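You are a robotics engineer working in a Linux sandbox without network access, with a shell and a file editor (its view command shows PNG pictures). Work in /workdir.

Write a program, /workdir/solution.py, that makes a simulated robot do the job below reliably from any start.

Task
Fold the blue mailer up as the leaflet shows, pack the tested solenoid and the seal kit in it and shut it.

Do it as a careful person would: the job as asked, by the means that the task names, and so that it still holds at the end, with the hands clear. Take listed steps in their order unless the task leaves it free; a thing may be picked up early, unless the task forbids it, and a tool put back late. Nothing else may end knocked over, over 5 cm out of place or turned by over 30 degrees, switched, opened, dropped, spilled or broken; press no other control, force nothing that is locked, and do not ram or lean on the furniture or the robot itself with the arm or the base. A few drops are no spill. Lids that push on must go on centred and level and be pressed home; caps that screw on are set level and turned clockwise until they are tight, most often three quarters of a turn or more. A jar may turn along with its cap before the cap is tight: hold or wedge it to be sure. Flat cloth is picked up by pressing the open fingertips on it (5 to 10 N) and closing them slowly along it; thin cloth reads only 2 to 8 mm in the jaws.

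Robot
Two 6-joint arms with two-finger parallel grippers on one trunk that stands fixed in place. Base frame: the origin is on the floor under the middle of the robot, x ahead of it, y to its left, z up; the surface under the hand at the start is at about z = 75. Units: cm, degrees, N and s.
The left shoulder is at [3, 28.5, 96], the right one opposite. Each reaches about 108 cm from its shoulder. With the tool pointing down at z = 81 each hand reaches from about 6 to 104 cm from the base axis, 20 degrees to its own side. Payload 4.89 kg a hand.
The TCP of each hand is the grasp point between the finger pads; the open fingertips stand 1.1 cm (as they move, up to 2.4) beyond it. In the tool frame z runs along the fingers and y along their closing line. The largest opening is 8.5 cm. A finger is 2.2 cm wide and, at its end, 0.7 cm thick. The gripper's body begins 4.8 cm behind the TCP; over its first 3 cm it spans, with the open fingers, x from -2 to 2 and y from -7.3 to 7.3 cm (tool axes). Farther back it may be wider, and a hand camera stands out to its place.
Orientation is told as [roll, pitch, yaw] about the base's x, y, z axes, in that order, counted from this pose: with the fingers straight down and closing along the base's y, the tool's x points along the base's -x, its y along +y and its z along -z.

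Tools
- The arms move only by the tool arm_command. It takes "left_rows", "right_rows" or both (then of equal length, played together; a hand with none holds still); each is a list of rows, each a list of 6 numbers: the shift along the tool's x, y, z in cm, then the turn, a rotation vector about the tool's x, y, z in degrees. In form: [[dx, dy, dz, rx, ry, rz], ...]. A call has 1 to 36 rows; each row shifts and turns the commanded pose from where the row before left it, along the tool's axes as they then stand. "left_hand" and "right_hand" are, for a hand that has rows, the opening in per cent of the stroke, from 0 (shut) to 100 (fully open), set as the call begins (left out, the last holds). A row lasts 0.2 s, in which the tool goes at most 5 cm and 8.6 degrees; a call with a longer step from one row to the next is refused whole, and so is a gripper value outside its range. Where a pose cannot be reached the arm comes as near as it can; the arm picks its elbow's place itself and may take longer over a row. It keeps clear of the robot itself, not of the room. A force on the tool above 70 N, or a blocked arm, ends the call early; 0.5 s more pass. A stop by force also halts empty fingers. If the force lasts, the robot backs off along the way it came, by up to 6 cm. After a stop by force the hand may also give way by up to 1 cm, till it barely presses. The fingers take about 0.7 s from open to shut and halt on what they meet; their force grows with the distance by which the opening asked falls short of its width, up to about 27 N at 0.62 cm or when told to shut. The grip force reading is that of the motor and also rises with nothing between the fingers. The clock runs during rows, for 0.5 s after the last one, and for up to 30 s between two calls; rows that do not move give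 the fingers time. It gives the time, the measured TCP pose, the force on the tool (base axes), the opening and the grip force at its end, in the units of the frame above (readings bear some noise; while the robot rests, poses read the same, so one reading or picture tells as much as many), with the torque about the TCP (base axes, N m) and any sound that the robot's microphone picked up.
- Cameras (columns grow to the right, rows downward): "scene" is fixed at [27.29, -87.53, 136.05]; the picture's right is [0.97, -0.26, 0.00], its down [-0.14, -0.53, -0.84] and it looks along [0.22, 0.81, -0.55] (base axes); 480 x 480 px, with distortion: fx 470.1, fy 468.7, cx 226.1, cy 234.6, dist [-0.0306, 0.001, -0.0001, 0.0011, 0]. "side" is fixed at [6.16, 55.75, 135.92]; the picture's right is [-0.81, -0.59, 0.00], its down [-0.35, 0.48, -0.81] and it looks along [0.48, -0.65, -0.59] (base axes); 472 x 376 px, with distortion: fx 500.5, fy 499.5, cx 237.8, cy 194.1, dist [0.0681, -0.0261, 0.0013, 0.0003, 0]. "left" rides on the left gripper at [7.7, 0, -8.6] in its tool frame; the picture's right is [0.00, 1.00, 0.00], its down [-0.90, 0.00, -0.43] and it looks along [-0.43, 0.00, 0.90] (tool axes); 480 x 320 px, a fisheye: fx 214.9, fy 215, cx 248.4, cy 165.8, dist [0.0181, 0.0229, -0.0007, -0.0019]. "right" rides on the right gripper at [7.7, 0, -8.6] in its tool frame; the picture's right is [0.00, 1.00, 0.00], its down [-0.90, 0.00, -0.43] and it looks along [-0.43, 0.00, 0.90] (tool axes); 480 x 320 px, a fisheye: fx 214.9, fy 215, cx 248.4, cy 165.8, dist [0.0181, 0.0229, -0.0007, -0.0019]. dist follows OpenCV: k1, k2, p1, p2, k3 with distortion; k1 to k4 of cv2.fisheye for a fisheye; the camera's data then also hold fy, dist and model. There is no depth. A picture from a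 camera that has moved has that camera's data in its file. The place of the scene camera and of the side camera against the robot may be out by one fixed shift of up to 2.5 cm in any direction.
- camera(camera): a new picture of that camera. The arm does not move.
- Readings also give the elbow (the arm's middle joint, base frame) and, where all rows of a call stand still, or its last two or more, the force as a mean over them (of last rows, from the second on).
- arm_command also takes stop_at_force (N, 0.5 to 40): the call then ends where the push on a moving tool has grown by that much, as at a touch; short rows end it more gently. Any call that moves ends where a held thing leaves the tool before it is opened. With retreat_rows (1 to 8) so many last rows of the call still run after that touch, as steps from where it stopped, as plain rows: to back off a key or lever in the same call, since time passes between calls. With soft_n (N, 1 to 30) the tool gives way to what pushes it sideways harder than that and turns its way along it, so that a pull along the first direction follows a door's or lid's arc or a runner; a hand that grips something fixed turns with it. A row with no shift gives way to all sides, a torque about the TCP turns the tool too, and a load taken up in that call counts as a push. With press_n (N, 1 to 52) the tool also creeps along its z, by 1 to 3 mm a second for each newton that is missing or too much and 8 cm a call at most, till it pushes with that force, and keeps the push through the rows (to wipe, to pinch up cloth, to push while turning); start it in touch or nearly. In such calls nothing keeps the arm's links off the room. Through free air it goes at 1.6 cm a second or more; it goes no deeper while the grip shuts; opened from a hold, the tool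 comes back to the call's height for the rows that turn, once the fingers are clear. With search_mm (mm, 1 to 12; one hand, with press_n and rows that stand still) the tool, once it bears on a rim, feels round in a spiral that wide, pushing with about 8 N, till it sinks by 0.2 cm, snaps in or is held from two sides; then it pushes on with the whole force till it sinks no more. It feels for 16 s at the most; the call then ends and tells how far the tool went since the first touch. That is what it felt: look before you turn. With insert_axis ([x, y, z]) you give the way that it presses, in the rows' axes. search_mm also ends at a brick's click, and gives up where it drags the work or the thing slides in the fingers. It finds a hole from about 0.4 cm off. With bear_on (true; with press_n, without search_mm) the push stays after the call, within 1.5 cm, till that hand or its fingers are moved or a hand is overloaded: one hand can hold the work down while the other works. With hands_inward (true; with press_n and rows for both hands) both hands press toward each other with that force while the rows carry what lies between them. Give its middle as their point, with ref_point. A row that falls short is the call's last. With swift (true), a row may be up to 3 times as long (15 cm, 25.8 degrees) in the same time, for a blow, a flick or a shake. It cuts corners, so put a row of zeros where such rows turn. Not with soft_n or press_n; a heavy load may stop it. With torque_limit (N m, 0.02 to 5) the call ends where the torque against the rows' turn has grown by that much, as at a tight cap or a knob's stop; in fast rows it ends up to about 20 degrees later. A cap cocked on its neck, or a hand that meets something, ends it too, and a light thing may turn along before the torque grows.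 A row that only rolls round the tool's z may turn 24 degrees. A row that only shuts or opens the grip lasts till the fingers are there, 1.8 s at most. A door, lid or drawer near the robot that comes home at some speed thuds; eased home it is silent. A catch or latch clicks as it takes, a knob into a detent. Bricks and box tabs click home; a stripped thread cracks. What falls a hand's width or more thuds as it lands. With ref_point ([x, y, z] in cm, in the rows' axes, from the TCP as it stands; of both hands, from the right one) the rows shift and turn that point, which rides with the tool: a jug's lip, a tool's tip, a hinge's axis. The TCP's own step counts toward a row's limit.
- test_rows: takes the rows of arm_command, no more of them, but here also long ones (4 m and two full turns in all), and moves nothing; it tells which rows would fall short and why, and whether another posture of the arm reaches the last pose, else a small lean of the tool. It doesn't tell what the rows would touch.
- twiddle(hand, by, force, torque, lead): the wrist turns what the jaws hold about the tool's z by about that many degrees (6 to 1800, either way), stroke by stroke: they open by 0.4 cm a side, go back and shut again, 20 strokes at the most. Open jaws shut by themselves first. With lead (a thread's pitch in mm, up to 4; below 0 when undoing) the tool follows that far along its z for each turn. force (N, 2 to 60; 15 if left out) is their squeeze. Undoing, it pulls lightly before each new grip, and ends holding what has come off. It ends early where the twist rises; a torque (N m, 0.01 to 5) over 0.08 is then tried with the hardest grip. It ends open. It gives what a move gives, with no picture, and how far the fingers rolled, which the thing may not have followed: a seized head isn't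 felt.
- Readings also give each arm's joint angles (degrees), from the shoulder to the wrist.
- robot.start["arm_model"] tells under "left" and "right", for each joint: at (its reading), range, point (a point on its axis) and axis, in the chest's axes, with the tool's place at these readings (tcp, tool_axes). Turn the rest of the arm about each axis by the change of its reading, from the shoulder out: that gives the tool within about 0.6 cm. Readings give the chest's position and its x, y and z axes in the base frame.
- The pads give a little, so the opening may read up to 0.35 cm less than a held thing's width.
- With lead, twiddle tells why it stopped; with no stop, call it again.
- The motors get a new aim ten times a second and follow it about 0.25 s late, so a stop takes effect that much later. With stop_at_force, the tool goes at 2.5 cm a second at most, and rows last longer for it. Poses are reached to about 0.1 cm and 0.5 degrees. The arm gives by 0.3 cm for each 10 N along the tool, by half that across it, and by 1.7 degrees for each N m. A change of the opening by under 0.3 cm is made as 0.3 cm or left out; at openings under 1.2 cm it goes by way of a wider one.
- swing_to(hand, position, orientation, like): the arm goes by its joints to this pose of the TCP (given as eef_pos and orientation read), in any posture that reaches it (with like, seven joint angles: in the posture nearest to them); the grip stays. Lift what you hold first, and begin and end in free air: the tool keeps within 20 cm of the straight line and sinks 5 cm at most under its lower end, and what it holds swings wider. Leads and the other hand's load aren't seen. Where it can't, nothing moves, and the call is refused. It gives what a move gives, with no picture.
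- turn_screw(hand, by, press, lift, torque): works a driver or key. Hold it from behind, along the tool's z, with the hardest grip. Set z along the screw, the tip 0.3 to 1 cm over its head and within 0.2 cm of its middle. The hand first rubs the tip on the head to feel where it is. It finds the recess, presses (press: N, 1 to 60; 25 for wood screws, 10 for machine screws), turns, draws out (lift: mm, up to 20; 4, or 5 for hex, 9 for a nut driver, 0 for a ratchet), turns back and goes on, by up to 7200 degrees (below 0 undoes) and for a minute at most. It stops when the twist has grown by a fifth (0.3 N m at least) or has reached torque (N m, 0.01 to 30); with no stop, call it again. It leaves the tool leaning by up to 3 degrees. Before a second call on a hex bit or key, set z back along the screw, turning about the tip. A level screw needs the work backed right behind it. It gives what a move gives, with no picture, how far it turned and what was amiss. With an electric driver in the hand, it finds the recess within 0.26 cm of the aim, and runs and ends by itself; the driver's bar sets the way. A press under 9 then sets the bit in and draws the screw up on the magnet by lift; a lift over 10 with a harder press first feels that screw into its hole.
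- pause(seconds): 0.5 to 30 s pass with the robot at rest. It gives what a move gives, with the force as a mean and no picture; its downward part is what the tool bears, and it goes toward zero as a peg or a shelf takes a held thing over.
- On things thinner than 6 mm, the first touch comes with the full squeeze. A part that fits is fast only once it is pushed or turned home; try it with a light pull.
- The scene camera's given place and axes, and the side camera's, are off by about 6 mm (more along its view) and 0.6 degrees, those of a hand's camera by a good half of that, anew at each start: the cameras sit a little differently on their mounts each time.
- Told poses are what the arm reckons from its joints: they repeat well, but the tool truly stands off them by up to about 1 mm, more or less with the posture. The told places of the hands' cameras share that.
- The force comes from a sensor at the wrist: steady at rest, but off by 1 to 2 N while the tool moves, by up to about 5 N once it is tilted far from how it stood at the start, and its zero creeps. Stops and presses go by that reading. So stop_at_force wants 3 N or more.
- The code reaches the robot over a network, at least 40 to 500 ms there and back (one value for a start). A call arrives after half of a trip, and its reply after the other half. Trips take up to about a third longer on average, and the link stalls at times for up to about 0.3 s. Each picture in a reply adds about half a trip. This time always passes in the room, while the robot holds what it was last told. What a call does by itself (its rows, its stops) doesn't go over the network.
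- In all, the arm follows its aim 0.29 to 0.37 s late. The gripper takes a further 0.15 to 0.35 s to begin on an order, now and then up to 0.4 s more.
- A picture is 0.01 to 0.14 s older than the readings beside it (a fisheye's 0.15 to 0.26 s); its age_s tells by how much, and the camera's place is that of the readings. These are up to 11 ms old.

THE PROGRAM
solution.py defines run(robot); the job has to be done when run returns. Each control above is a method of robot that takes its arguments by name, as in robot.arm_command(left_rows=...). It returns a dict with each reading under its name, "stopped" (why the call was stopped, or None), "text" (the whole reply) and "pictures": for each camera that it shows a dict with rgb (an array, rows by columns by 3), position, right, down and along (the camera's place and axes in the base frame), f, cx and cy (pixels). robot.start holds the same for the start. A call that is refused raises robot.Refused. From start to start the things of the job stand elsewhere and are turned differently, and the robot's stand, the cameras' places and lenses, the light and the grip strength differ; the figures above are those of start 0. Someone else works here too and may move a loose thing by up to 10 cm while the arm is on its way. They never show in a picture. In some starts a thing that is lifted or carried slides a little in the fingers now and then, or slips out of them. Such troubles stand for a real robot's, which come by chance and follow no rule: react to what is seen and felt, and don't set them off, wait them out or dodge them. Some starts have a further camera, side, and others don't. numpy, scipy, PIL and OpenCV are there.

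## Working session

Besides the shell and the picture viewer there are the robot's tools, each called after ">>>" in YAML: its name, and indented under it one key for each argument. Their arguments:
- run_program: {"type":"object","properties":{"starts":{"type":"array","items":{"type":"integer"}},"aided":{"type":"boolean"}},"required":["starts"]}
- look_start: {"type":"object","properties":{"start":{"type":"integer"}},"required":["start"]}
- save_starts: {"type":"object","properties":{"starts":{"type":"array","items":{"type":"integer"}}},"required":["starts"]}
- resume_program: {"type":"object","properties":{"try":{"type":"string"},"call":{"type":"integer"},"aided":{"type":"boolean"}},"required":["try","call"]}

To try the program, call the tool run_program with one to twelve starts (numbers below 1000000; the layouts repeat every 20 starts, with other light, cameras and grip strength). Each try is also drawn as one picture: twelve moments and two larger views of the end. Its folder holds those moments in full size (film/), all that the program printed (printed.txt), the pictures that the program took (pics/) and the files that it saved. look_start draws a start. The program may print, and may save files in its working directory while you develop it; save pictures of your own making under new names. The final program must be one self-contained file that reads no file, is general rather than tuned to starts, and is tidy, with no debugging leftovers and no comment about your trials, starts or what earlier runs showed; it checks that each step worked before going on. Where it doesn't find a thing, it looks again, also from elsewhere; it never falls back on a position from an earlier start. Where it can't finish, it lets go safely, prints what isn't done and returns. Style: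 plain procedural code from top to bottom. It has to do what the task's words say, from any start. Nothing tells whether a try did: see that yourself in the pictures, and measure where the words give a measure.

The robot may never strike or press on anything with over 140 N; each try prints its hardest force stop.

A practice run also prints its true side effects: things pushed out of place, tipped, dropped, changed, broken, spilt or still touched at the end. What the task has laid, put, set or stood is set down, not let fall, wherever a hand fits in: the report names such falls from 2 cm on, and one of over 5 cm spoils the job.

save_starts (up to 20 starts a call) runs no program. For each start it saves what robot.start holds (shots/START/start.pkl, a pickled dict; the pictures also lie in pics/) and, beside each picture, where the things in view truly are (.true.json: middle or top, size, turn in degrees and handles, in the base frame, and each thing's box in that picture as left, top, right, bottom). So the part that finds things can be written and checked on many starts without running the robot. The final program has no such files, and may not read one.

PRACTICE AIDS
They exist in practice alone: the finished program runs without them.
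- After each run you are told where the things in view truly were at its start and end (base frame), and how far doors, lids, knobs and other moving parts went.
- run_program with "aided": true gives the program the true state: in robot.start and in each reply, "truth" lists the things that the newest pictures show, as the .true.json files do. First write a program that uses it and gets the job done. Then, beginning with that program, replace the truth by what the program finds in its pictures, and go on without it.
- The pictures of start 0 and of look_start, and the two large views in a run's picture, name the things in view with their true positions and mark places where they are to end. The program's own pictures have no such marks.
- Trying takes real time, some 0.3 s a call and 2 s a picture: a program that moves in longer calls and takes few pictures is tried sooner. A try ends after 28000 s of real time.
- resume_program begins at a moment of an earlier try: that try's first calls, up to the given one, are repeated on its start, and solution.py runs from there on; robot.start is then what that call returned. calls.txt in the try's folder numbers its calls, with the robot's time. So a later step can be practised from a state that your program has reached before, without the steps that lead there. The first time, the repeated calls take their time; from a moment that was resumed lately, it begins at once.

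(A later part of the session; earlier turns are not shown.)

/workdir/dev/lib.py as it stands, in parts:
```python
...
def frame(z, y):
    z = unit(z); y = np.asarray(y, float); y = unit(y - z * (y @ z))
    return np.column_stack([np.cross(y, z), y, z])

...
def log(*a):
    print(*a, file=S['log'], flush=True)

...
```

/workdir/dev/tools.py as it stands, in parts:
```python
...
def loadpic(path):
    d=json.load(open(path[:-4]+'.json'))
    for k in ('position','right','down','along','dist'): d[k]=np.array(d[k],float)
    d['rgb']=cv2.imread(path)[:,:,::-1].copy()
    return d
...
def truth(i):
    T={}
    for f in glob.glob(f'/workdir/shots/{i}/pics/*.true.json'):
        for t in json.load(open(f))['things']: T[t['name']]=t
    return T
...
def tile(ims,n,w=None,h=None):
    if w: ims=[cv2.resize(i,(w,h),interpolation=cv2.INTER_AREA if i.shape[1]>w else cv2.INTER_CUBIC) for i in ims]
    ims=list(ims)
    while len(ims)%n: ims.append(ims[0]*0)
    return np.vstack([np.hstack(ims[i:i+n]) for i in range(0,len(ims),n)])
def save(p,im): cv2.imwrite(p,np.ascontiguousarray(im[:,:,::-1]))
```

View /workdir/v/a.png

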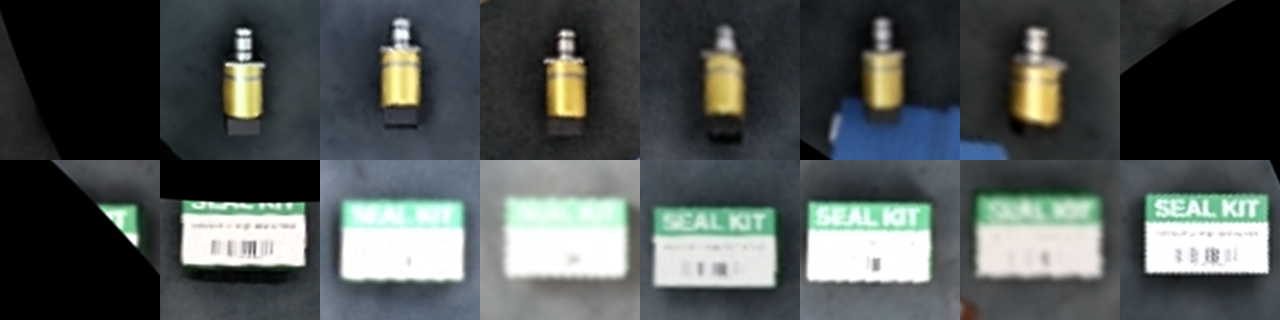

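```bash
mkdir -p /workdir/src; cd /workdir; cat > src/a_base.py <<'EOF'
"""Fold the blue mailer, pack the solenoid and the seal kit in it, and shut it.

Mailer frame: the origin is on the table under the middle of the mailer's floor, u runs along the floor's
long side, v toward the lid, z up. The mailer is worked on with its lid away from the robot, so u points
to the robot's right. Units are cm, degrees and N.
"""
import re

import cv2
import numpy as np
from scipy.ndimage import map_coordinates
from scipy.optimize import least_squares
from scipy.spatial.transform import Rotation

TABLE = 75.0
U, V, Z = np.eye(3)
DOWN = np.diag([-1.0, 1.0, -1.0])
HANDS = ('left', 'right')
SIDE = {'left': -1, 'right': 1}
OTHER = {'left': 'right', 'right': 'left'}
OPEN = 8.5
TIP = (0, 0, 2.4)

S = {}


class Setback(Exception):
    """A step did not do what it should."""


# ---------------------------------------------------------------- geometry

def unit(v):
    return np.asarray(v, float) / np.linalg.norm(v)


def rot(axis, angle):
    return Rotation.from_rotvec(unit(axis) * np.radians(angle)).as_matrix()


def wrap(angle, period=360.0):
    return (angle + period / 2) % period - period / 2


def heading(v):
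    return np.degrees(np.arctan2(v[1], v[0]))


def span(a, b, by=4):
    return np.linspace(a, b, max(2, int(np.ceil(abs(b - a) / by)) + 1))


def swing(hinge, out, angle, radius, side=0.0, up=Z):
    """A point on a panel that has turned by this angle from `out` toward `up`, `side` off its plane."""
    a = np.radians(angle)
    return hinge + radius * (np.cos(a) * out + np.sin(a) * up) + side * (np.cos(a) * up - np.sin(a) * out)


def to_base(place, points):
    """Points of a thing that lies on the table at place = (x, y, yaw), in the base frame."""
    return np.asarray(points, float) @ rot(Z, place[2]).T + [place[0], place[1], TABLE]


def to_local(place, points):
    return (np.asarray(points, float) - [place[0], place[1], TABLE]) @ rot(Z, place[2])
EOF
cat > src/b_vision.py <<'EOF'


# ---------------------------------------------------------------- pictures

def project(pic, points):
    """Pixels of base-frame points in a hand camera's fisheye picture."""
    d = np.asarray(points, float) - pic['position']
    x, y, z = d @ pic['right'], d @ pic['down'], d @ pic['along']
    r = np.hypot(x, y) + 1e-9
    angle = np.arctan2(r, z)
    scale = angle * np.polyval([*pic['dist'][3::-1], 1], angle ** 2) / r
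    return np.stack([pic['f'] * scale * x + pic['cx'], pic['fy'] * scale * y + pic['cy']], -1)


def develop(hand, pic):
    """Add to a picture the part that the fingers leave clear, and its colours as logarithms against the table's."""
    pic = {k: np.asarray(v) for k, v in pic.items()}
    rows, cols = np.indices(pic['rgb'].shape[:2])
    x, y = (cols - pic['cx']) / pic['f'], (rows - pic['cy']) / pic['fy']
    angle = np.hypot(x, y) + 1e-9
    pic['clear'] = (angle < 1.08) & (y * np.tan(np.minimum(angle, 1.5)) / angle < 0.09) & (rows > 1)
    tone = np.log(cv2.GaussianBlur(pic['rgb'].astype(np.float32), (0, 0), 0.7) + 8)
    if (hand, 'cast') not in S:
        grey = pic['clear'] & (np.ptp(tone, axis=2) < 0.45) & (pic['rgb'].max(2) < 200)
        S[hand, 'cast'] = np.median((tone - tone.mean(2, keepdims=True))[grey], axis=0)
    tone -= S[hand, 'cast']
    grey = pic['clear'] & (np.ptp(tone, axis=2) < 0.15)
    pic['tone'] = tone - np.median(tone[grey])
    blue = (tone[..., 2] - tone[..., 0] > 0.4) & (tone[..., 2] - tone[..., 1] > 0.1) & pic['clear']
    pic['blue'] = cv2.morphologyEx(blue.astype(np.uint8), cv2.MORPH_CLOSE, np.ones((5, 5), np.uint8))
    return pic


def grid(x0, x1, y0, y1, cell):
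    return np.stack(np.meshgrid(np.arange(x0, x1, cell), np.arange(y0, y1, cell), indexing='ij'), -1)


def from_above(pic, cells, height):
    """A picture's colours at these cells of a level plane, and which of the cells it shows."""
    pixels = project(pic, np.dstack([cells, np.full(cells.shape[:2], TABLE + height)])).astype(np.float32)
    return (cv2.remap(pic['tone'], pixels, None, cv2.INTER_LINEAR),
            cv2.remap(pic['clear'].astype(np.uint8), pixels, None, cv2.INTER_NEAREST) > 0)


# ---------------------------------------------------------------- finding the mailer

def panel(corners):
    """The rim of a flat panel as points about a centimetre apart."""
    corners = np.array(corners, float)
    rim = np.vstack([np.linspace(a, b, int(np.linalg.norm(b - a)) + 1, endpoint=False)
                     for a, b in zip(corners, np.roll(corners, -1, 0))])
    return np.column_stack([rim, np.full(len(rim), 0.25)])


FLOOR = panel([(-9.33, -5.65), (9.33, -5.65), (9.33, 5.65), (-9.33, 5.65)])
WALL = panel([(-9, 5.65), (9, 5.65), (9, 12.12), (-9, 12.12)])
EAR = panel([(9, 5.8), (14.05, 5.8), (14.05, 10.6), (11.6, 11.9), (9, 11.9)])
OUTER = panel([(9.33, -5.65), (15.83, -5.65), (15.83, 5.65), (9.33, 5.65)])
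INNER = panel([(15.83, -5.3), (22.9, -4.95), (22.9, 4.95), (15.83, 5.3)])
LID = panel([(-8.23, 12.12), (8.23, 12.12), (8.23, 23.11), (-8.23, 23.11)])
WING = panel([(8.23, 12.5), (9.7, 12.95), (11.5, 14.35), (13.5, 17.1), (13.5, 20.5), (8.23, 22.5)])
FLAP = panel([(-7.6, 23.11), (7.6, 23.11), (7.6, 27.4), (6.3, 28.95), (-6.3, 28.95), (-7.6, 27.4)])


def card(back=0, front=0, ears=0, left=0, right=0, wings=0, lid=0, flap=0):
    """The mailer's panels with its creases at these angles; a side that is up is taken to be rolled over."""
    def bent(points, axis, at, angle):
        hinge = np.array([at * (axis is V), at * (axis is U), 0.15])
        return (points - hinge) @ rot(U if axis is U else -V, angle).T + hinge

    def both(points):
        return [points, points * [-1, 1, 1]]

    wall = [WALL] + both(bent(EAR, V, 9, ears))
    top = [LID, bent(FLAP, U, 23.11, flap)] + both(bent(WING, V, 8.23, wings))
    panels = [FLOOR] + [bent(p, U, 5.65, front) * [1, -1, 1] for p in wall]
    panels += [bent(p, U, 5.65, back) for p in wall + [bent(p, U, 12.12, lid) for p in top]]
    for sign, angle in ((-1, left), (1, right)):
        side = [bent(OUTER, V, 9.33, angle) + [0.2, 0, 0.2]] if angle else [OUTER, INNER]
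        panels += [p * [sign, 1, 1] for p in side]
    return panels


def silhouette(pic, place, panels):
    mask = np.zeros(pic['clear'].shape, np.uint8)
    pixels = np.round(project(pic, to_base(place, np.vstack(panels))) * 16).astype(np.int32)
    for rim in np.split(pixels, np.cumsum([len(p) for p in panels])[:-1]):
        cv2.fillPoly(mask, [rim], 1, shift=4)
    return mask


def blue_card(pic):
    """The blue of a picture without the specks and prints that are too small to be the mailer."""
    _, labels, stats, _ = cv2.connectedComponentsWithStats(pic['blue'])
    areas = stats[:, cv2.CC_STAT_AREA] * (np.arange(len(stats)) > 0)
    return (areas >= max(0.35 * areas.max(), 1))[labels]


def overlap(pics, masks, place, panels):
    drawn = [(silhouette(p, place, panels) > 0) & p['clear'] for p in pics]
    return sum((d & m).sum() for d, m in zip(drawn, masks)) / max(1, sum((d | m).sum() for d, m in zip(drawn, masks)))


def search_mailer(pics, masks, panels):
    """Rough places of the mailer, best first: at every turn its outline is slid onto the middle of the blue."""
    def middle(pic, mask):
        m = cv2.moments(mask.astype(np.uint8))
        return np.array([m['m10'], m['m01']]) / max(m['m00'], 1)

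    pic, mask = max(zip(pics, masks), key=lambda both: both[1].sum())
    cells = grid(15, 100, -60, 60, 1.0).reshape(-1, 2)
    pixels = project(pic, np.column_stack([cells, np.full(len(cells), TABLE)]))
    def on_table(pixel):
        return cells[np.argmin(np.linalg.norm(pixels - pixel, axis=1))]

    target, places = on_table(middle(pic, mask)), []
    for yaw in range(0, 360, 8):
        place = np.array([*(target - (rot(Z, yaw) @ np.vstack(panels).mean(0))[:2]), yaw])
        for _ in range(4):
            drawn = (silhouette(pic, place, panels) > 0) & pic['clear']
            if drawn.any():
                place[:2] += target - on_table(middle(pic, drawn))
        places.append(place)
    return sorted(places, key=lambda place: -overlap(pics, masks, place, panels))


def fit_mailer(pics, masks, place, folds, loose=()):
    """Lay the mailer's outline on the rim of the blue. Gives its place, its creases' angles and the overlap."""
    def shape(x):
        return card(**{**folds, **dict(zip(loose, x[4:]))})

    def sample(image, pic, x, points):
        return map_coordinates(image, project(pic, to_base(x, points))[:, ::-1].T, order=1)

    def depth(mask):
        return cv2.distanceTransform(mask.astype(np.uint8), cv2.DIST_L2, 5)

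    fields = [depth(~m & p['clear']) - depth(m | ~p['clear']) for p, m in zip(pics, masks)]
    first = np.array([*place, 0, *(folds[name] for name in loose)], float)
    x = first
    for scale in (6, 2.5, 1, 1):
        panels = shape(x)
        points = np.vstack(panels)
        rims = [(sample(depth(silhouette(p, x, panels)), p, x, points) < 1.6)
                & (sample(depth(p['clear']), p, x, points) > 2 + 2 * scale) for p in pics]

        def misfit(x):
            points = np.vstack(shape(x))
            gaps = [sample(f, p, x, points[rim]) + x[3] for f, p, rim in zip(fields, pics, rims)]
            return np.concatenate(gaps + [(x - first)[3:] * [2, *[0.15] * len(loose)]])

        x = least_squares(misfit, x, loss='cauchy', f_scale=scale, max_nfev=12).x
    return np.array([x[0], x[1], wrap(x[2])]), dict(zip(loose, x[4:])), overlap(pics, masks, x, shape(x))


def find_mailer(pics, folds, expected=None, loose=()):
    masks = [blue_card(p) for p in pics]
    fits = [] if expected is None else [fit_mailer(pics, masks, expected, folds, loose)]
    if not fits or fits[0][2] < 0.88:
        fits += [fit_mailer(pics, masks, place, folds, loose) for place in search_mailer(pics, masks, card(**folds))[:3]]
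    return max(fits, key=lambda fit: fit[2])


# ---------------------------------------------------------------- finding the things to pack

# A thing's looks are patches (from, to along it; from, to across it; colour against the table's).
THINGS = {
    'seal kit': dict(hand='right', length=7.5, width=4.8, top=1.8, slot=2.0, looks=[
        (-3.75, 3.75, -2.4, 0.6, (1.1, 1.1, 1.05)), (-3.75, 3.75, 0.6, 2.4, (0.4, 0.95, 0.55))]),
    'solenoid': dict(hand='left', length=6.6, width=2.4, top=1.5, slot=-3.3, looks=[
        (-3.3, -2.4, -1.0, 1.0, (-0.3, -0.3, -0.3)), (-2.4, 0.9, -1.2, 1.2, (1.0, 0.8, -0.1)),
        (0.9, 3.3, -0.5, 0.5, (0.8, 0.8, 0.75))]),
}


def likeness(name, yaw, cell):
    """How a thing that lies at this turn looks from above, with a margin of table round it."""
    thing = THINGS[name]
    half = cell * round((np.hypot(thing['length'], thing['width']) / 2 + 0.5) / cell)
    along, across = (grid(-half, half + cell / 2, -half, half + cell / 2, cell) @ rot(Z, yaw)[:2, :2]).transpose(2, 0, 1)
    image = np.zeros((*along.shape, 3), np.float32)
    for a, b, c, d, colour in thing['looks']:
        inside = np.minimum.reduce([along - a, b - along, across - c, d - across])
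        image += np.clip(inside / (1.5 * cell) + 0.5, 0, 1)[..., None] * np.float32(colour)
    return image


def stressed(tone):
    """Colour counts for more than brightness, which shadows and sheen change."""
    light = tone.mean(2, keepdims=True)
    return (light + 2.5 * (tone - light)).astype(np.float32)


def match_thing(pic, name, cells, yaws):
    cell = cells[1, 0, 0] - cells[0, 0, 0]
    tone, shown = from_above(pic, cells, THINGS[name]['top'])
    tone[~shown | (tone[..., 2] - tone[..., 0] > 0.35) & (tone[..., 2] > tone[..., 1])] = 0
    tone = stressed(tone) + np.random.default_rng(0).normal(0, 0.03, tone.shape).astype(np.float32)
    best = (0.0, np.zeros(3))
    for yaw in yaws:
        image = stressed(likeness(name, yaw, cell))
        _, score, _, (col, row) = cv2.minMaxLoc(cv2.matchTemplate(tone, image, cv2.TM_CCOEFF_NORMED))
        if score > best[0]:
            best = (score, np.array([*cells[row + len(image) // 2, col + len(image) // 2], wrap(yaw)]))
    return best


def find_thing(pics, name, near=None):
    """The best match of a thing in these pictures, as its score and its place."""
    area = (20, 92, -60, 60) if near is None else (near[0] - 18, near[0] + 18, near[1] - 18, near[1] + 18)
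    found = []
    for pic in pics:
        _, (x, y, yaw) = match_thing(pic, name, grid(*area, 0.4), range(0, 360, 12))
        found.append(match_thing(pic, name, grid(x - 6.5, x + 6.5, y - 6.5, y + 6.5, 0.15), yaw + np.arange(-10, 11, 2)))
    return max(found, key=lambda both: both[0])
EOF
cat > dev/t1.py <<'EOF'
import sys,time; sys.path.insert(0,'/workdir/dev')
from tools import loadpic, truth, glob, tile, save
exec(open('/workdir/src/a_base.py').read()+open('/workdir/src/b_vision.py').read())
np.set_printoptions(precision=2,suppress=True)
def tp(t,d=0): return np.array([*t['centre'][:2],t['yaw']+d])
def err(a,b): e=a-b; e[2]=wrap(e[2]); return e
for s in (21,22,23,26,29,30,35,37,38,39):
    S.clear(); T=truth(s%20)
    pics=[develop('left' if 'left' in f else 'right',loadpic(f)) for f in sorted(glob.glob(f'/workdir/runs/039_start{s}/pics/00[1-9]*.png'))]
    t=time.time(); p,_,q=find_mailer(pics,{}); t1=time.time()-t
    out=f'{s} box {err(p,tp(T["blue mailer"]))} {q:.2f} {t1:.1f}s'
    for n,k,d in (('seal kit','seal kit',0),('solenoid','tested solenoid',90)):
        t=time.time(); sc,pl=find_thing(pics,n); out+=f' | {n[:3]} {sc:.2f} {err(pl,tp(T[k],d))} {time.time()-t:.1f}s'
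    print(out)
EOF
python3 dev/t1.py
```

```text
21 box [-0.25 -0.11  1.1 ] 0.94 0.5s | sea 0.91 [0.3  0.45 0.  ] 1.0s | sol 0.75 [-0.4  -0.15  0.  ] 1.1s
22 box [ 0.04 -0.13 -0.43] 0.97 0.5s | sea 0.87 [-0.2  -0.05  0.  ] 1.0s | sol 0.68 [ 0.1  -0.25 -3.  ] 1.0s
23 box [ 0.26  0.13 -0.85] 0.96 0.4s | sea 0.87 [-0.05  0.15  0.  ] 1.0s | sol 0.66 [ 0.2 -0.2 -3. ] 1.0s
26 box [-0.14 -0.39 -0.28] 0.95 0.4s | sea 0.85 [-0.25 -0.3  -1.  ] 1.0s | sol 0.63 [-0.25 -0.15  1.  ] 1.0s
29 box [ 0.15 -0.01 -0.44] 0.96 0.5s | sea 0.87 [ 0.05  0.35 -1.  ] 1.0s | sol 0.77 [ 0.3 -0.7  1. ] 1.0s
30 box [ 0.23  0.15 -0.69] 0.97 0.5s | sea 0.88 [ 0.2 -0.   0. ] 1.0s | sol 0.75 [ 0.25 -0.05  0.  ] 1.0s
35 box [ 0.23 -0.37 -0.08] 0.96 0.4s | sea 0.82 [-0.15 -0.3  -1.  ] 1.0s | sol 0.73 [-0.   -0.35  1.  ] 1.0s
37 box [-0.65 -0.25 -0.23] 0.95 0.5s | sea 0.80 [-1.   -1.05  0.  ] 1.0s | sol 0.75 [-0.75  0.85 -1.  ] 1.0s
38 box [ 0.21  0.24 -0.18] 0.96 0.5s | sea 0.92 [-0.15 -0.    0.  ] 1.0s | sol 0.70 [-0.05  0.3   1.  ] 1.0s
39 box [ 0.38  0.51 -0.03] 0.90 0.5s | sea 0.82 [ 0.3 -0.   1. ] 1.0s | sol 0.74 [0.8 0.5 0. ] 1.0s
```

```bash
cd /workdir; python3 - <<'EOF'
s=open('src/b_vision.py').read()
s=s.replace('''def develop(hand, pic):''','''def remounted(pic, error):
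    """A picture with its camera shifted (cm) and turned (degrees) along its own axes."""
    axes = np.column_stack([pic['right'], pic['down'], pic['along']])
    right, down, along = (axes @ Rotation.from_rotvec(error[3:], degrees=True).as_matrix()).T
    return {**pic, 'position': pic['position'] + axes @ error[:3], 'right': right, 'down': down, 'along': along}


def develop(hand, pic):''')
s=s.replace("""    pic = {k: np.asarray(v) for k, v in pic.items()}
""","""    pic = remounted({k: np.asarray(v) for k, v in pic.items()}, S.get((hand, 'mount'), np.zeros(6)))
    pic['hand'] = hand
""")
old=s[s.index('def fit_mailer'):s.index('def find_mailer')]
new='''def fit_outline(pics, masks, view, first, weights):
    """Vary x from `first` till the outline that view(x) = (pictures, place, panels) gives lies on the blue's rim."""
    def sample(image, pic, place, points):
        return map_coordinates(image, project(pic, to_base(place, points))[:, ::-1].T, order=1)

    def depth(mask):
        return cv2.distanceTransform(mask.astype(np.uint8), cv2.DIST_L2, 5)

    fields = [depth(~m & p['clear']) - depth(m | ~p['clear']) for p, m in zip(pics, masks)]
    x = np.array([*first, *[0.0] * len(pics)])
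    for scale in (6, 2.5, 1, 1):
        pics, place, panels = view(x)
        points = np.vstack(panels)
        rims = [(sample(depth(silhouette(p, place, panels)), p, place, points) < 1.6)
                & (sample(depth(p['clear']), p, place, points) > 2 + 2 * scale) for p in pics]

        def misfit(x):
            pics, place, panels = view(x)
            points, blurs = np.vstack(panels), x[len(first):]
            gaps = np.concatenate([sample(f, p, place, points[rim]) + blur
                                   for f, p, rim, blur in zip(fields, pics, rims, blurs)])
            gaps = np.sign(gaps) * scale * np.sqrt(np.log1p((gaps / scale) ** 2))
            return np.concatenate([gaps, (x[:len(first)] - first) * weights, blurs])

        x = least_squares(misfit, x, max_nfev=12).x
    return x[:len(first)]


def fit_mailer(pics, masks, place, folds, loose=()):
    """The mailer's place, the angles of its `loose` creases, and how well it then overlaps the blue."""
    def view(x):
        return pics, x[:3], card(**{**folds, **dict(zip(loose, x[3:]))})

    x = fit_outline(pics, masks, view, np.array([*place, *(folds[name] for name in loose)], float),
                    [0, 0, 0] + [0.15] * len(loose))
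    return np.array([x[0], x[1], wrap(x[2])]), dict(zip(loose, x[3:])), overlap(pics, masks, *view(x)[1:])


def calibrate(pics, place):
    """Find how the hand cameras sit on their mounts from several views of the flat blank."""
    panels = card()

    def view(x):
        return [remounted(p, x[3:9] if p['hand'] == 'left' else x[9:15]) for p in pics], x[:3], panels

    x = fit_outline(pics, [blue_card(p) for p in pics], view, np.array([*place, *np.zeros(12)]), [0, 0, 0] + [5] * 12)
    for hand, error in zip(HANDS, (x[3:9], x[9:15])):
        S[hand, 'mount'] = S.get((hand, 'mount'), 0) + error
    return view(x)[:2]


'''
s=s.replace(old,new); open('src/b_vision.py','w').write(s)
s=open('dev/t1.py').read()
s=s.replace("""    for n,k,d in""","""    t=time.time(); pics,p=calibrate(pics,p); out+=f' cal {err(p,tp(T["blue mailer"]))} {time.time()-t:.1f}s'
    for n,k,d in""").replace("print(out)","print(out); print('     ',S['left','mount'],S['right','mount'])")
open('dev/t1.py','w').write(s)
EOF
python3 dev/t1.py
```

```text
21 box [-0.24 -0.1   1.08] 0.94 0.7s cal [0.06 0.04 0.64] 0.2s | sea 0.91 [-0.1  -0.25  0.  ] 1.1s | sol 0.74 [0.4  0.65 0.  ] 1.0s
      [ 0.38  0.57 -0.5  -0.13  0.14 -0.03] [-0.71 -0.13 -0.19  0.15  0.01 -0.06]
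22 box [-0.04 -0.08 -0.49] 0.96 0.6s cal [-0.   -0.12 -0.42] 0.2s | sea 0.88 [-0.2  -0.05  0.  ] 1.1s | sol 0.68 [-0.   -0.25 -1.  ] 1.1s
      [ 0.05  0.07 -0.25  0.03 -0.02 -0.04] [ 0.06  0.06  0.04  0.01 -0.1   0.11]
23 box [ 0.22  0.13 -0.71] 0.97 0.6s cal [-0.06  0.17 -0.35] 0.3s | sea 0.86 [-0.05 -0.25  0.  ] 1.0s | sol 0.65 [-0.05  0.2  -1.  ] 1.1s
      [ 0.51 -0.04 -0.58  0.06 -0.11 -0.16] [-0.06  0.33 -0.64  0.   -0.33 -0.21]
26 box [-0.21 -0.36 -0.32] 0.95 0.6s cal [-0.33 -0.1  -0.2 ] 0.3s | sea 0.85 [-0.1  -0.25 -1.  ] 1.1s | sol 0.63 [-0.35  0.4  -1.  ] 1.1s
      [ 0.3  -0.16 -0.29 -0.07  0.06 -0.01] [-0.31  0.25 -0.67  0.09  0.29 -0.37]
29 box [ 0.16 -0.02 -0.46] 0.96 0.7s cal [ 0.01 -0.15 -0.4 ] 0.2s | sea 0.87 [ 0.05 -0.35 -1.  ] 1.1s | sol 0.76 [ 0.3 -0.2  1. ] 1.1s
      [ 0.34  0.16 -0.51  0.09 -0.   -0.07] [-0.75  0.04 -0.19 -0.    0.2  -0.21]
30 box [ 0.21  0.15 -0.67] 0.97 0.6s cal [ 0.14  0.26 -0.58] 0.2s | sea 0.87 [ 0.2 -0.   0. ] 1.1s | sol 0.75 [-0.    0.35  0.  ] 1.0s
      [ 0.28  0.11 -0.48  0.17 -0.   -0.31] [-0.07  0.21 -0.31  0.29  0.06  0.07]
35 box [ 0.17 -0.31 -0.32] 0.96 0.5s cal [ 0.26 -0.27 -0.26] 0.2s | sea 0.82 [ 0.2 -0.7 -1. ] 1.0s | sol 0.73 [ 0.1 -0.1  1. ] 1.0s
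      [ 0.21  0.03 -0.09 -0.11 -0.    0.09] [-0.32  0.23 -0.42 -0.13  0.03 -0.22]
37 box [-0.86 -0.15 -0.21] 0.95 0.7s cal [-0.54 -0.15  0.15] 0.2s | sea 0.81 [-0.6  -1.05  0.  ] 1.0s | sol 0.75 [-0.35  0.6  -1.  ] 1.0s
      [ 0.18 -0.21 -0.05  0.02  0.1  -0.1 ] [-0.    0.14  0.17 -0.26 -0.11 -0.09]
38 box [ 0.2   0.25 -0.23] 0.96 0.6s cal [-0.14  0.6  -0.17] 0.2s | sea 0.91 [-0.25  0.3   0.  ] 1.0s | sol 0.69 [-0.2  0.8  1. ] 1.0s
      [ 0.07 -0.01 -0.86  0.06  0.09  0.08] [-0.04  0.13 -0.45  0.14  0.36  0.04]
39 box [0.03 0.47 0.15] 0.89 0.5s cal [ 0.19  0.69 -0.03] 0.2s | sea 0.82 [0.4  0.25 1.  ] 1.0s | sol 0.74 [ 0.7  0.2 -2. ] 1.0s
      [ 0.01  0.01  0.04  0.38 -0.6   0.12] [ 0.33  0.27  0.1   0.21 -0.12  0.21]
```

```bash
cd /workdir; cat > src/c_motion.py <<'EOF'


# ---------------------------------------------------------------- moving the hands

def axes(camera, to_u=0.0, to_v=0.0):
    """Tool axes with the fingers down, the camera on that side and the wrist leaning over by these angles."""
    R = np.column_stack([camera, np.cross(-Z, camera), -Z])
    up = unit([np.tan(np.radians(to_u)), np.tan(np.radians(to_v)), 1.0])
    return R if up[2] > 0.999999 else rot(np.cross(Z, up), np.degrees(np.arccos(up[2]))) @ R


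def reach(width):
    """How far the fingertips stand beyond the TCP at this opening."""
    return np.sqrt(5.7 ** 2 - (width / 2 - 0.53) ** 2) - 3.27


def at(point, R, off=TIP, place=None):
    """The pose that puts the tool's point `off` at a point of the mailer frame (or of the frame at `place`)."""
    place = S['box'] if place is None else place
    return to_base(place, np.asarray(point, float) - R @ np.asarray(off, float)), rot(Z, place[2]) @ R


def measured(hand):
    turn = Rotation.from_euler('xyz', S['last'][hand + '_orientation'], degrees=True).as_matrix()
    return np.array(S['last'][hand + '_eef_pos'], float), turn @ DOWN


def where(hand, off=TIP):
    p, R = measured(hand)
    return to_local(S['box'], p + R @ np.asarray(off, float))


def force(hand):
    return np.array(S['last'][hand + '_wrist_force']) @ rot(Z, S['box'][2])


def opening(hand):
    return S['last'][hand + '_grip_width']


def turn_between(R0, R1):
    return Rotation.from_matrix(R0.T @ R1).as_rotvec(degrees=True)


def send(poses, widths, options):
    """One call that takes the hands through these poses, a row each. Gives the reason why it stopped, if any."""
    for hand, path in poses.items():
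        pairs = zip([S['aim'][hand]] + path, path)
        options = {**options, hand + '_rows': [[float(x) for x in (*(R0.T @ (p1 - p0)), *turn_between(R0, R1))]
                                               for (p0, R0), (p1, R1) in pairs]}
        if hand in widths:
            options[hand + '_hand'] = float(np.clip(100 * widths[hand] / OPEN, 0, 100))
    S['last'] = S['robot'].arm_command(**options)
    why = S['last']['stopped'] or ''
    for hand, path in poses.items():
        (p, R), (q, Q) = path[-1], measured(hand)
        load = np.array(S['last'][hand + '_wrist_force'])
        push = np.linalg.norm(load)
        if 'press_n' in options and not why:
            S['aim'][hand] = (q - Q @ (load @ Q * [0.015, 0.015, 0.03]), Q)
        elif why or push < 2 and len(path) > 1 and path[-1] is path[-2]:
            S['aim'][hand] = (q, Q)
        else:
            S['aim'][hand] = (p, R)
        if not why and 'press_n' not in options and (np.linalg.norm(q - p) > 1 + 0.04 * push
                                                     or np.linalg.norm(turn_between(R, Q)) > 3.5 + 0.25 * push):
            S['aim'][hand] = (q, Q)
            raise Setback(f'the {hand} hand could not get where it was sent')
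    return why


def move(paths, step=4.0, turn=8.0, rest=1, widths=None, **options):
    """Take the hands through their poses together. True if a touch (stop_at_force) ended the move."""
    poses = {hand: [S['aim'][hand]] for hand in paths}
    for goals in zip(*paths.values()):
        legs = [(poses[hand][-1], goal) for hand, goal in zip(paths, goals)]
        count = int(max(max(np.linalg.norm(b[0] - a[0]) / step, np.linalg.norm(turn_between(a[1], b[1])) / turn)
                        for a, b in legs) + 0.999) or 1
        for hand, ((p0, R0), (p1, R1)) in zip(paths, legs):
            twist = turn_between(R0, R1)
            poses[hand] += [(p0 + (p1 - p0) * t, R0 @ Rotation.from_rotvec(twist * t, degrees=True).as_matrix())
                            for t in np.arange(1, count + 1) / count]
    poses = {hand: path[1:] + [path[-1]] * rest for hand, path in poses.items()}
    while next(iter(poses.values())):
        why = send({hand: path[:36] for hand, path in poses.items()}, widths or {}, options)
        if 'left the tool' in why and not S.get('carrying'):
            row = re.search(r'row (\d+)', why)
            left_over = {hand: path[min(int(row.group(1)) if row else 36, len(path)) - 1:] for hand, path in poses.items()}
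            return move(left_over, step, turn, 0, widths, **options)
        if 'changed by as' in why:
            return True
        if why:
            raise Setback(why)
        poses = {hand: path[36:] for hand, path in poses.items()}
    return False


def go(hand, point, R, off=TIP, width=None, place=None, **options):
    return move({hand: [at(point, R, off, place)]}, widths=None if width is None else {hand: width}, **options)


def shift(hand, by, **options):
    p, R = S['aim'][hand]
    return move({hand: [(p + rot(Z, S['box'][2]) @ np.asarray(by, float), R)]}, **options)


def grip(hand, width):
    shift(hand, [0, 0, 0], rest=3, widths={hand: width})
    return opening(hand)


def press(hand, direction, push, rows=8, **options):
    axis = [float(x) for x in direction @ rot(Z, -S['box'][2]).T.T @ np.eye(3) * 0 + S['aim'][hand][1].T @ rot(Z, S['box'][2]) @ direction]
    shift(hand, options.pop('by', [0, 0, 0]), rest=rows, press_n=push, insert_axis=axis, **options)


def feel(hand, by):
    """Creep this far, or till the hand touches something."""
    return shift(hand, by, step=0.1, rest=0, stop_at_force=4)


def approach(hand, point, R, off=TIP, place=None):
    """Go to a pose that should be in free air, and stop if it is not."""
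    if go(hand, point, R, off, place=place, step=0.5, stop_at_force=9):
        raise Setback(f'something is in the way of the {hand} hand')


def rise(hand, height):
    """Lift the TCP straight up to this height over the table."""
    p, R = S['aim'][hand]
    move({hand: [(np.array([p[0], p[1], max(p[2], TABLE + height)]), R)]})
    S['aim'][hand] = measured(hand)


def bear(hand, push):
    """Come down on the card and keep pressing on it."""
    if not shift(hand, -1.6 * Z, step=0.15, rest=0, stop_at_force=5):
        raise Setback(f'the {hand} hand found nothing to bear on')
    press(hand, -Z, push, bear_on=True)


def hold(hand, point, R, width, push):
    """Pin a flat part of the card to the table with the fingertips."""
    down = np.sign(np.round(R.T @ -Z, 3))
    off = np.array([0, 0, reach(width)])
    lowest = off + [1.1 * down[0], (width / 2 + 0.43) * down[1], 0]
    go(hand, [*point, 12], R, off, width)
    approach(hand, [*point, 1.0 + (R @ (off - lowest))[2]], R, off)
    bear(hand, push)


def let_go(hand):
    shift(hand, 2 * Z, step=0.4)
    rise(hand, 12)


# ---------------------------------------------------------------- looking

def snap(hand):
    S['last'] = S['robot'].camera(camera=hand)
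    return develop(hand, S['last']['pictures'][hand])


def view_from(x, y, apart=19, height=33, pitch=5, yaw=0):
    """Pictures of both hand cameras, with the hands side by side over this spot."""
    def pose(hand):
        s = SIDE[hand]
        return np.array([x, y - s * apart, TABLE + height]), rot(Z, s * yaw) @ rot(V, pitch) @ DOWN

    move({hand: [pose(hand)] for hand in HANDS}, rest=2, widths={hand: OPEN for hand in HANDS})
    return [snap(hand) for hand in HANDS]


def lift_hands():
    for hand in HANDS:
        if measured(hand)[0][2] < TABLE + 30:
            rise(hand, 30)


def survey():
    lift_hands()
    return view_from(62, 0, pitch=-3) + view_from(52, 0, pitch=25)


def look(loose=(), **folds):
    """Find the mailer again, with these creases newly folded. Gives the pictures and the loose creases' angles."""
    lift_hands()
    folds = {**S['folds'], **folds}
    x, y, _ = S['box']
    pics = view_from(np.clip(x + 5, 48, 64), np.clip(y, -10, 10))
    place, angles, fit = find_mailer(pics, folds, S['box'], loose)
    if fit < 0.8:
        pics += survey()
        place, angles, fit = find_mailer(pics, folds, S['box'], loose)
    if fit < 0.7:
        raise Setback('the mailer does not look as it should')
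    S['box'] = place
    return pics, angles
EOF
python3 - <<'EOF'
s=open('/workdir/src/c_motion.py').read()
old=s[s.index('def press('):s.index('def feel(')]
new='''def press(hand, direction, push, by=(0, 0, 0), rest=8, **options):
    """Push along this direction with this force, while the hand shifts `by`."""
    axis = S['aim'][hand][1].T @ rot(Z, S['box'][2]) @ direction
    shift(hand, by, step=0.12, rest=rest, press_n=push, insert_axis=[float(x) for x in axis], **options)


'''
open('/workdir/src/c_motion.py','w').write(s.replace(old,new))
EOF
cat > src/d_table.py <<'EOF'


# ---------------------------------------------------------------- the table and the things on it

CELL = 0.5
CELLS = grid(14, 96, -64, 64, CELL)
MIDDLE = np.array([0, 8.4, 0])


def covered(places, rims, margin):
    """The cells of the table within `margin` of these outlines, laid at any of these places."""
    mask = np.zeros(CELLS.shape[:2], np.uint8)
    for place in places:
        for rim in rims:
            cv2.fillPoly(mask, [np.round((to_base(place, rim)[:, :2] - CELLS[0, 0]) / CELL).astype(np.int32)[:, ::-1].copy()], 1)
    return clearance(mask == 0) <= margin


def clearance(free):
    return CELL * cv2.distanceTransform(free.astype(np.uint8), cv2.DIST_L2, 5)


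def oblong(u0, u1, v0, v1):
    return np.array([(u0, v0, 0), (u1, v0, 0), (u1, v1, 0), (u0, v1, 0)], float)


def footprint(name, margin):
    half = THINGS[name]['length'] / 2, THINGS[name]['width'] / 2
    return covered([S[name]], [oblong(-half[0], half[0], -half[1], half[1])], margin)


def lay_out(pics):
    """Map the bare table, and choose where the mailer lies for its back wall, its front wall and all the rest."""
    x, y = CELLS[..., 0], CELLS[..., 1]
    views = [from_above(pic, CELLS, 0) for pic in pics]
    floor = sum(shown & (tone[..., 0] - tone[..., 2] > 0.25) for tone, shown in views) / np.maximum(sum(s for _, s in views), 1)
    drop = np.convolve(floor[:, abs(y[0] - S['box'][1] + 5) < 20].mean(1), [-1] * 5 + [1] * 5, 'same')
    edge = x[np.argmax(drop * (x[:, 0] < S['box'][0])), 0] - CELL / 2

    bare = np.any([shown & (np.ptp(tone, axis=2) < 0.28) & (abs(tone.mean(2) + 0.15) < 0.7) for tone, shown in views], 0)
    bare = cv2.medianBlur(bare.astype(np.uint8), 3) > 0
    bare |= covered([S['box']], card(), 1.5)
    for name in THINGS:
        bare |= footprint(name, 2.0)
    bare &= x > edge
    S['bare'] = bare

    blocked = y[0, bare[(x[:, 0] > edge + 2) & (x[:, 0] < edge + 26)].mean(0) < 0.9]
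    middle = (blocked[blocked < S['box'][1]].max(initial=-50) + blocked[blocked > S['box'][1]].min(initial=50)) / 2
    middle = float(np.clip(middle, -7, 8))
    behind = x[(x[:, 0] > edge + 38) & (bare[:, abs(y[0] - middle) < 14].mean(1) < 0.85), 0].min(initial=100)
    S['spots'] = dict(turn=np.array([edge + 13, middle]),
                      back=np.array([min(edge + 8, behind - 35), middle, -90]),
                      front=np.array([max(50, edge + 16), middle, -90]),
                      work=np.array([max(50, edge + 8), middle, -90]))


def route():
    """Places of the flat blank on its way to where the back wall is folded; it turns well clear of the far side."""
    def pivot(place):
        return np.array([*to_base(place, MIDDLE)[:2], place[2]])

    start, goal = pivot(S['box']), pivot(S['spots']['back'])
    goal[2] = start[2] + wrap(goal[2] - start[2])
    turning = [np.array([*S['spots']['turn'], yaw]) for yaw in (start[2], goal[2])]
    stops = [start, *(turning if abs(goal[2] - start[2]) > 12 else []), goal]
    pivots = [p for a, b in zip(stops, stops[1:])
              for p in np.linspace(a, b, int(max(np.linalg.norm((b - a)[:2]) / 1.5, abs(b[2] - a[2]) / 4)) + 2)]
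    return [np.array([*to_base(p, -MIDDLE)[:2], p[2]]) for p in pivots]


def needed_room():
    """The cells that the mailer and the hands will sweep."""
    back, front, work = (S['spots'][k] for k in ('back', 'front', 'work'))
    return (covered(route(), card() + [oblong(-18, 18, -9, 9)], 1.5)
            | covered(np.linspace(back, front, 8), card(back=90) + [oblong(-24, 24, -16, 9)], 1.0)
            | covered([work], [oblong(-38, 38, -7, 5), oblong(-21, 21, -10, 13)], 0.5))


def seek(name):
    """Look the whole table over for a thing."""
    for views in (survey, lambda: view_from(56, 0, apart=32, height=28, pitch=12)):
        score, place = find_thing(views(), name)
        if score > 0.55:
            S[name] = place
            return
    raise Setback(f'the {name} is nowhere to be seen')


def thing_grip(name):
    """The tool's axes for a thing that lies along v, and the lowest point of its fingertips."""
    return axes(-V, 0, -10), np.array([1.1, 0, reach(THINGS[name]['width'])])


def pick(name):
    """Take a thing across its width and lift it a little. Gives the hand that holds it."""
    width = THINGS[name]['width']
    R, off = thing_grip(name)
    hand = None
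    for _ in range(5):
        nearer = 'left' if S[name][1] > S['spots']['work'][1] else 'right'
        if hand not in (None, nearer):
            lift_hands()
            view_from(55, S['spots']['work'][1])
        hand, s = nearer, SIDE[nearer]
        place = np.array([*S[name][:2], wrap(S[name][2] - 20 * s, 180) + 20 * s - 90])
        height = max(where(hand, off)[2], 10)
        move({hand: [at([0, -0.9, z], R, off, place) for z in (height, 10)]}, rest=2, widths={hand: OPEN})
        score, seen = find_thing([snap(hand)], name, S[name])
        if score < 0.5:
            seek(name)
            continue
        moved = np.linalg.norm((seen - S[name])[:2]) > 1.2 or abs(wrap(seen[2] - S[name][2], 180)) > 10
        S[name] = seen
        if not moved:
            break
    else:
        raise Setback(f'the {name} could not be made out')
    place = np.array([*seen[:2], place[2] + wrap(seen[2] - 90 - place[2], 180)])
    go(hand, [0, -0.9, 5], R, off, min(OPEN, width + 3.2), place)
    approach(hand, [0, -0.9, 0.25], R, off, place)
    if abs(grip(hand, 0) - width + 0.1) > 0.5:
        raise Setback(f'the {name} is not between the fingers')
    S['carrying'] = (hand, name)
    shift(hand, 3 * Z, step=1)
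    return hand


def carry(hand, name, points, place):
    R, off = thing_grip(name)
    move({hand: [at(np.add(point, [0, -0.9, 0]), R, off, place) for point in points]}, step=2, turn=6)
    if abs(opening(hand) - THINGS[name]['width'] + 0.1) > 0.6:
        raise Setback(f'the {name} has slipped')


def set_down(hand, name, floor):
    """Lower what the hand holds till it rests at this height, and let it go."""
    _, off = thing_grip(name)
    drop = where(hand, off)[2] - floor
    touched = shift(hand, -(drop - 1.2) * Z, step=0.4, rest=0, stop_at_force=6) or feel(hand, -1.8 * Z)
    if not touched or where(hand, off)[2] > floor + 2.2:
        raise Setback(f'the {name} did not come to rest')
    S['carrying'] = None
    grip(hand, THINGS[name]['width'] + 0.8)
    shift(hand, 3 * Z, step=0.5, rest=0)
    rise(hand, 14)


def make_room():
    """Move the things to pack out of the way of the work, if they lie in it."""
    room = needed_room()
    for name in THINGS:
        if not (footprint(name, 0.3) & room).any():
            continue
        others = np.any([footprint(other, 3) for other in THINGS if other != name], 0)
        spare = np.minimum(clearance(S['bare'] & ~others) - 1.0, clearance(~room))
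        own_side = (CELLS[..., 1] - S['spots']['work'][1]) * (S[name][1] - S['spots']['work'][1]) > 0
        merit = np.minimum(spare, 7) - 0.03 * np.linalg.norm(CELLS - S[name][:2], axis=2)
        merit[~own_side | (CELLS[..., 0] > 82) | (CELLS[..., 0] < 33)] = -np.inf
        best = np.unravel_index(np.argmax(merit), merit.shape)
        if spare[best] < 3:
            raise Setback(f'there is no room to put the {name} aside')
        hand = pick(name)
        carry(hand, name, [(0, 0, 3.2)], [*CELLS[best], -90])
        set_down(hand, name, 0)
        S[name] = np.array([*CELLS[best], 0])
        rise(hand, 30)


def take_stock():
    """Find the flat blank and the two things, and plan the use of the table."""
    pics = survey()
    place, _, fit = find_mailer(pics, {})
    if fit < 0.8:
        pics += view_from(56, 0, apart=32, height=28, pitch=12)
        place, _, fit = find_mailer(pics, {})
    if fit < 0.7:
        raise Setback('the flat mailer is nowhere to be seen')
    x, y, _ = to_base(place, MIDDLE)
    pics += view_from(np.clip(x, 45, 68), y, apart=15, height=24, pitch=0, yaw=85)
    if np.linalg.norm((find_mailer(pics[-2:], {}, place)[0] - place)[:2]) > 2:
        raise Setback('the mailer was moved')
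    pics, S['box'] = calibrate(pics, place)
    for name in THINGS:
        score, S[name] = find_thing(pics, name)
        if score < 0.55:
            seek(name)
    lay_out(pics)
EOF
cat > src/e_fold.py <<'EOF'


# ---------------------------------------------------------------- sliding the blank

def slide(corners, places):
    """Set a fingertip of each hand in one of the blank's inner corners and take the blank through these places."""
    def pose(hand, gap, height, place=None):
        su, sv = corners[hand]
        return at([su * (15.25 + gap), sv * (6.3 + gap), height], axes(su * U), place=place)

    move({hand: [pose(hand, 1, 10)] for hand in HANDS}, widths={hand: 0 for hand in HANDS})
    floor = {}
    for hand in HANDS:
        if move({hand: [pose(hand, 1, 0.7)]}, step=0.5, stop_at_force=9):
            raise Setback('something lies beside the mailer')
        floor[hand] = where(hand)[2] + 0.03 if feel(hand, -1.1 * Z) else 0.0
        if floor[hand] > 0.24:
            raise Setback('a finger came down on the mailer')
    move({hand: [pose(hand, gap, floor[hand]) for gap in (1, 0)] for hand in HANDS}, step=0.4)
    move({hand: [pose(hand, 0, floor[hand], place) for place in places] for hand in HANDS}, step=1.5, turn=4, rest=2)
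    S['box'] = np.array([*places[-1][:2], wrap(places[-1][2])])
    move({hand: [pose(hand, 0.5, floor[hand] + 0.1), pose(hand, 0.5, 10)] for hand in HANDS})


def lies_at(spot, within=1.0):
    return np.linalg.norm((S['box'] - spot)[:2]) < within and abs(wrap(S['box'][2] - spot[2])) < 2.5 * within


def line_up():
    """Slide and turn the flat blank till its lid points away from the robot, in as many strokes as that takes."""
    look()
    for _ in range(5):
        make_room()
        places, strokes = route(), []
        for su, sv in ((1, 1), (1, -1), (-1, 1), (-1, -1)):
            first = wrap(S['box'][2] + heading([15.25 * su, 6.3 * sv]) - 90)
            skew = np.array([abs(first + place[2] - places[0][2]) for place in places])
            if abs(first) < 70:
                count = int(np.argmax(np.append(skew, np.inf) > max(55, abs(first))))
                strokes.append((-count, skew[:count].max(), su, sv))
        count, _, su, sv = min(strokes)
        slide({'left': (su, sv), 'right': (-su, -sv)}, places[:-count])
        look()
        if lies_at(S['spots']['back']):
            return
    raise Setback('the blank would not go into place')


# ---------------------------------------------------------------- back and front wall

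def behind(hinge, out, angle, radius, R, up=Z):
    """Pose of the shut fingertips against the outer face of a panel that stands at this angle."""
    normal = R.T @ swing(np.zeros(3), out, angle + 90, 1, up=up)
    return at(swing(hinge, out, angle, radius, -(0.15 + 1.1 * abs(normal[0]) + 0.43 * abs(normal[1])), up), R)


def pry(hand, hinge, out, length, top):
    """Raise a flat panel: a corner of the fingertips presses on its cut edge and goes round its crease."""
    R, off = axes(-V), np.array([1.1 * (out @ V), 0, 2.4])
    spot = np.array([*hinge, 0]) + out * (length + 0.8)
    go(hand, spot + 10 * Z, R, off, 0)
    approach(hand, spot + 0.7 * Z, R, off)
    floor = where(hand)[2] + 0.05 if feel(hand, -1.1 * Z) else 0.0
    if floor > 0.26:
        raise Setback('the finger came down on the card')
    go(hand, spot + floor * Z, R, off, rest=2)
    if not feel(hand, -1.8 * out):
        raise Setback('the edge of the card was not found')
    hinge = where(hand, off) - out * length
    press(hand, -out, 17)
    for _ in range(12):
        arm = where(hand, off) - hinge
        angle = np.degrees(np.arctan2(arm[2], arm @ out))
        radial = swing(np.zeros(3), out, angle + 5, 1)
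        if angle > top - 4 or force(hand) @ radial < 3:
            break
        press(hand, -radial, 17, swing(np.zeros(3), out, angle + 95, 0.175 * length), rest=0)
    shift(hand, out + 0.5 * Z, step=0.3, rest=0)
    rise(hand, 10)
    if angle < top - 12:
        raise Setback('the finger slipped off the edge of the card')


def overfold(hand, hinge, out, finger):
    """Push a wall far over, so that it springs back to upright."""
    move({hand: [finger(a) for a in span(60, 142)]}, step=1)
    aim = 142
    for _ in range(6):
        arm = where(hand) - hinge
        angle = np.degrees(np.arctan2(arm[2] - 0.4, arm @ out))
        if angle > 161 or np.linalg.norm(force(hand)) > 44:
            break
        by = np.clip(164 - angle, 3, 9)
        aim += by
        if aim < 160:
            move({hand: [finger(aim)]}, step=0.3)
        else:
            shift(hand, -0.09 * by * Z, step=0.3)
    move({hand: [finger(a) for a in span(150, 75)]}, step=1)


def back_wall():
    """Raise the tuck flap, carry the lid over by it, and crease the back wall with a finger."""
    hold('right', (2, -1), axes(-V, 0, -10), OPEN, 32)
    pry('left', (0, 23.11), V, 5.84, 60)
    R, crease = axes(-U, 0, 20), np.array([0, 23.11, 0.15])
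    spot = swing(crease, V, 70, 2.3)
    go('left', spot + [0, 2.5, 8], R, width=6)
    go('left', spot + [0, 2.5, 0], R)
    go('left', spot, R, step=0.3)
    if not 0.15 < grip('left', 0) < 0.6:
        raise Setback('the tuck flap is not between the fingers')
    feel('left', -2.5 * Z)
    off = R.T @ (crease - where('left', np.zeros(3)))
    let_go('right')
    hold('right', (18, 0), axes(U, 15, 0), OPEN, 25)

    hinge = np.array([0, 5.65, 0.15])

    def carried(angle):
        lean = 90 - np.interp(angle, [0, 70, 140], [70, 100, 125])
        return at(swing(hinge, V, angle, 17.35), axes(-U, 0, lean), off)

    def finger(angle):
        return behind(hinge, V, angle, 5.6, axes(-U, -15, np.interp(angle, [70, 150], [30, 0])))

    move({'left': [carried(a) for a in (*span(0, 143), *span(143, 76))]})
    if opening('left') < 0.15:
        raise Setback('the tuck flap slipped out of the fingers')
    grip('left', 3)
    rise('left', 28)
    R = axes(-U, -15, 30)
    move({'left': [at([-20, 12, 25], axes(-U)), at([-19, 15, 7], R), at([0, 14, 6], R), finger(60)]}, widths={'left': 0})
    overfold('left', hinge, V, finger)
    shift('left', 5 * V + 2 * Z, rest=0)
    shift('left', -20 * U, rest=0)
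    let_go('right')
    _, angles = look(('back', 'flap'), back=88, flap=20)
    if angles['back'] < 70:
        raise Setback('the back wall does not stay up')
    S['folds'].update(angles)


def push_back():
    """Slide the mailer away from the table's edge, so that the front wall lies on the table."""
    for _ in range(3):
        slide({hand: (SIDE[hand], -1) for hand in HANDS}, [S['spots']['front']])
        look(('back',))
        if lies_at(S['spots']['front'], 1.5):
            return
    raise Setback('the mailer would not go into place')


def front_wall():
    """Raise the front wall by its edge, hook a finger under it and crease it."""
    hinge = np.array([-4.5, -5.65, 0.15])

    def finger(angle):
        R = axes(-V, -22, np.interp(angle, [60, 130], [-25, -8]))
        return behind(hinge, -V, angle, np.interp(angle, [60, 140], [5.0, 5.3]), R)

    hold('right', (1, 2.6), axes(-V, 20, -10), 0, 32)
    pinned = where('right')
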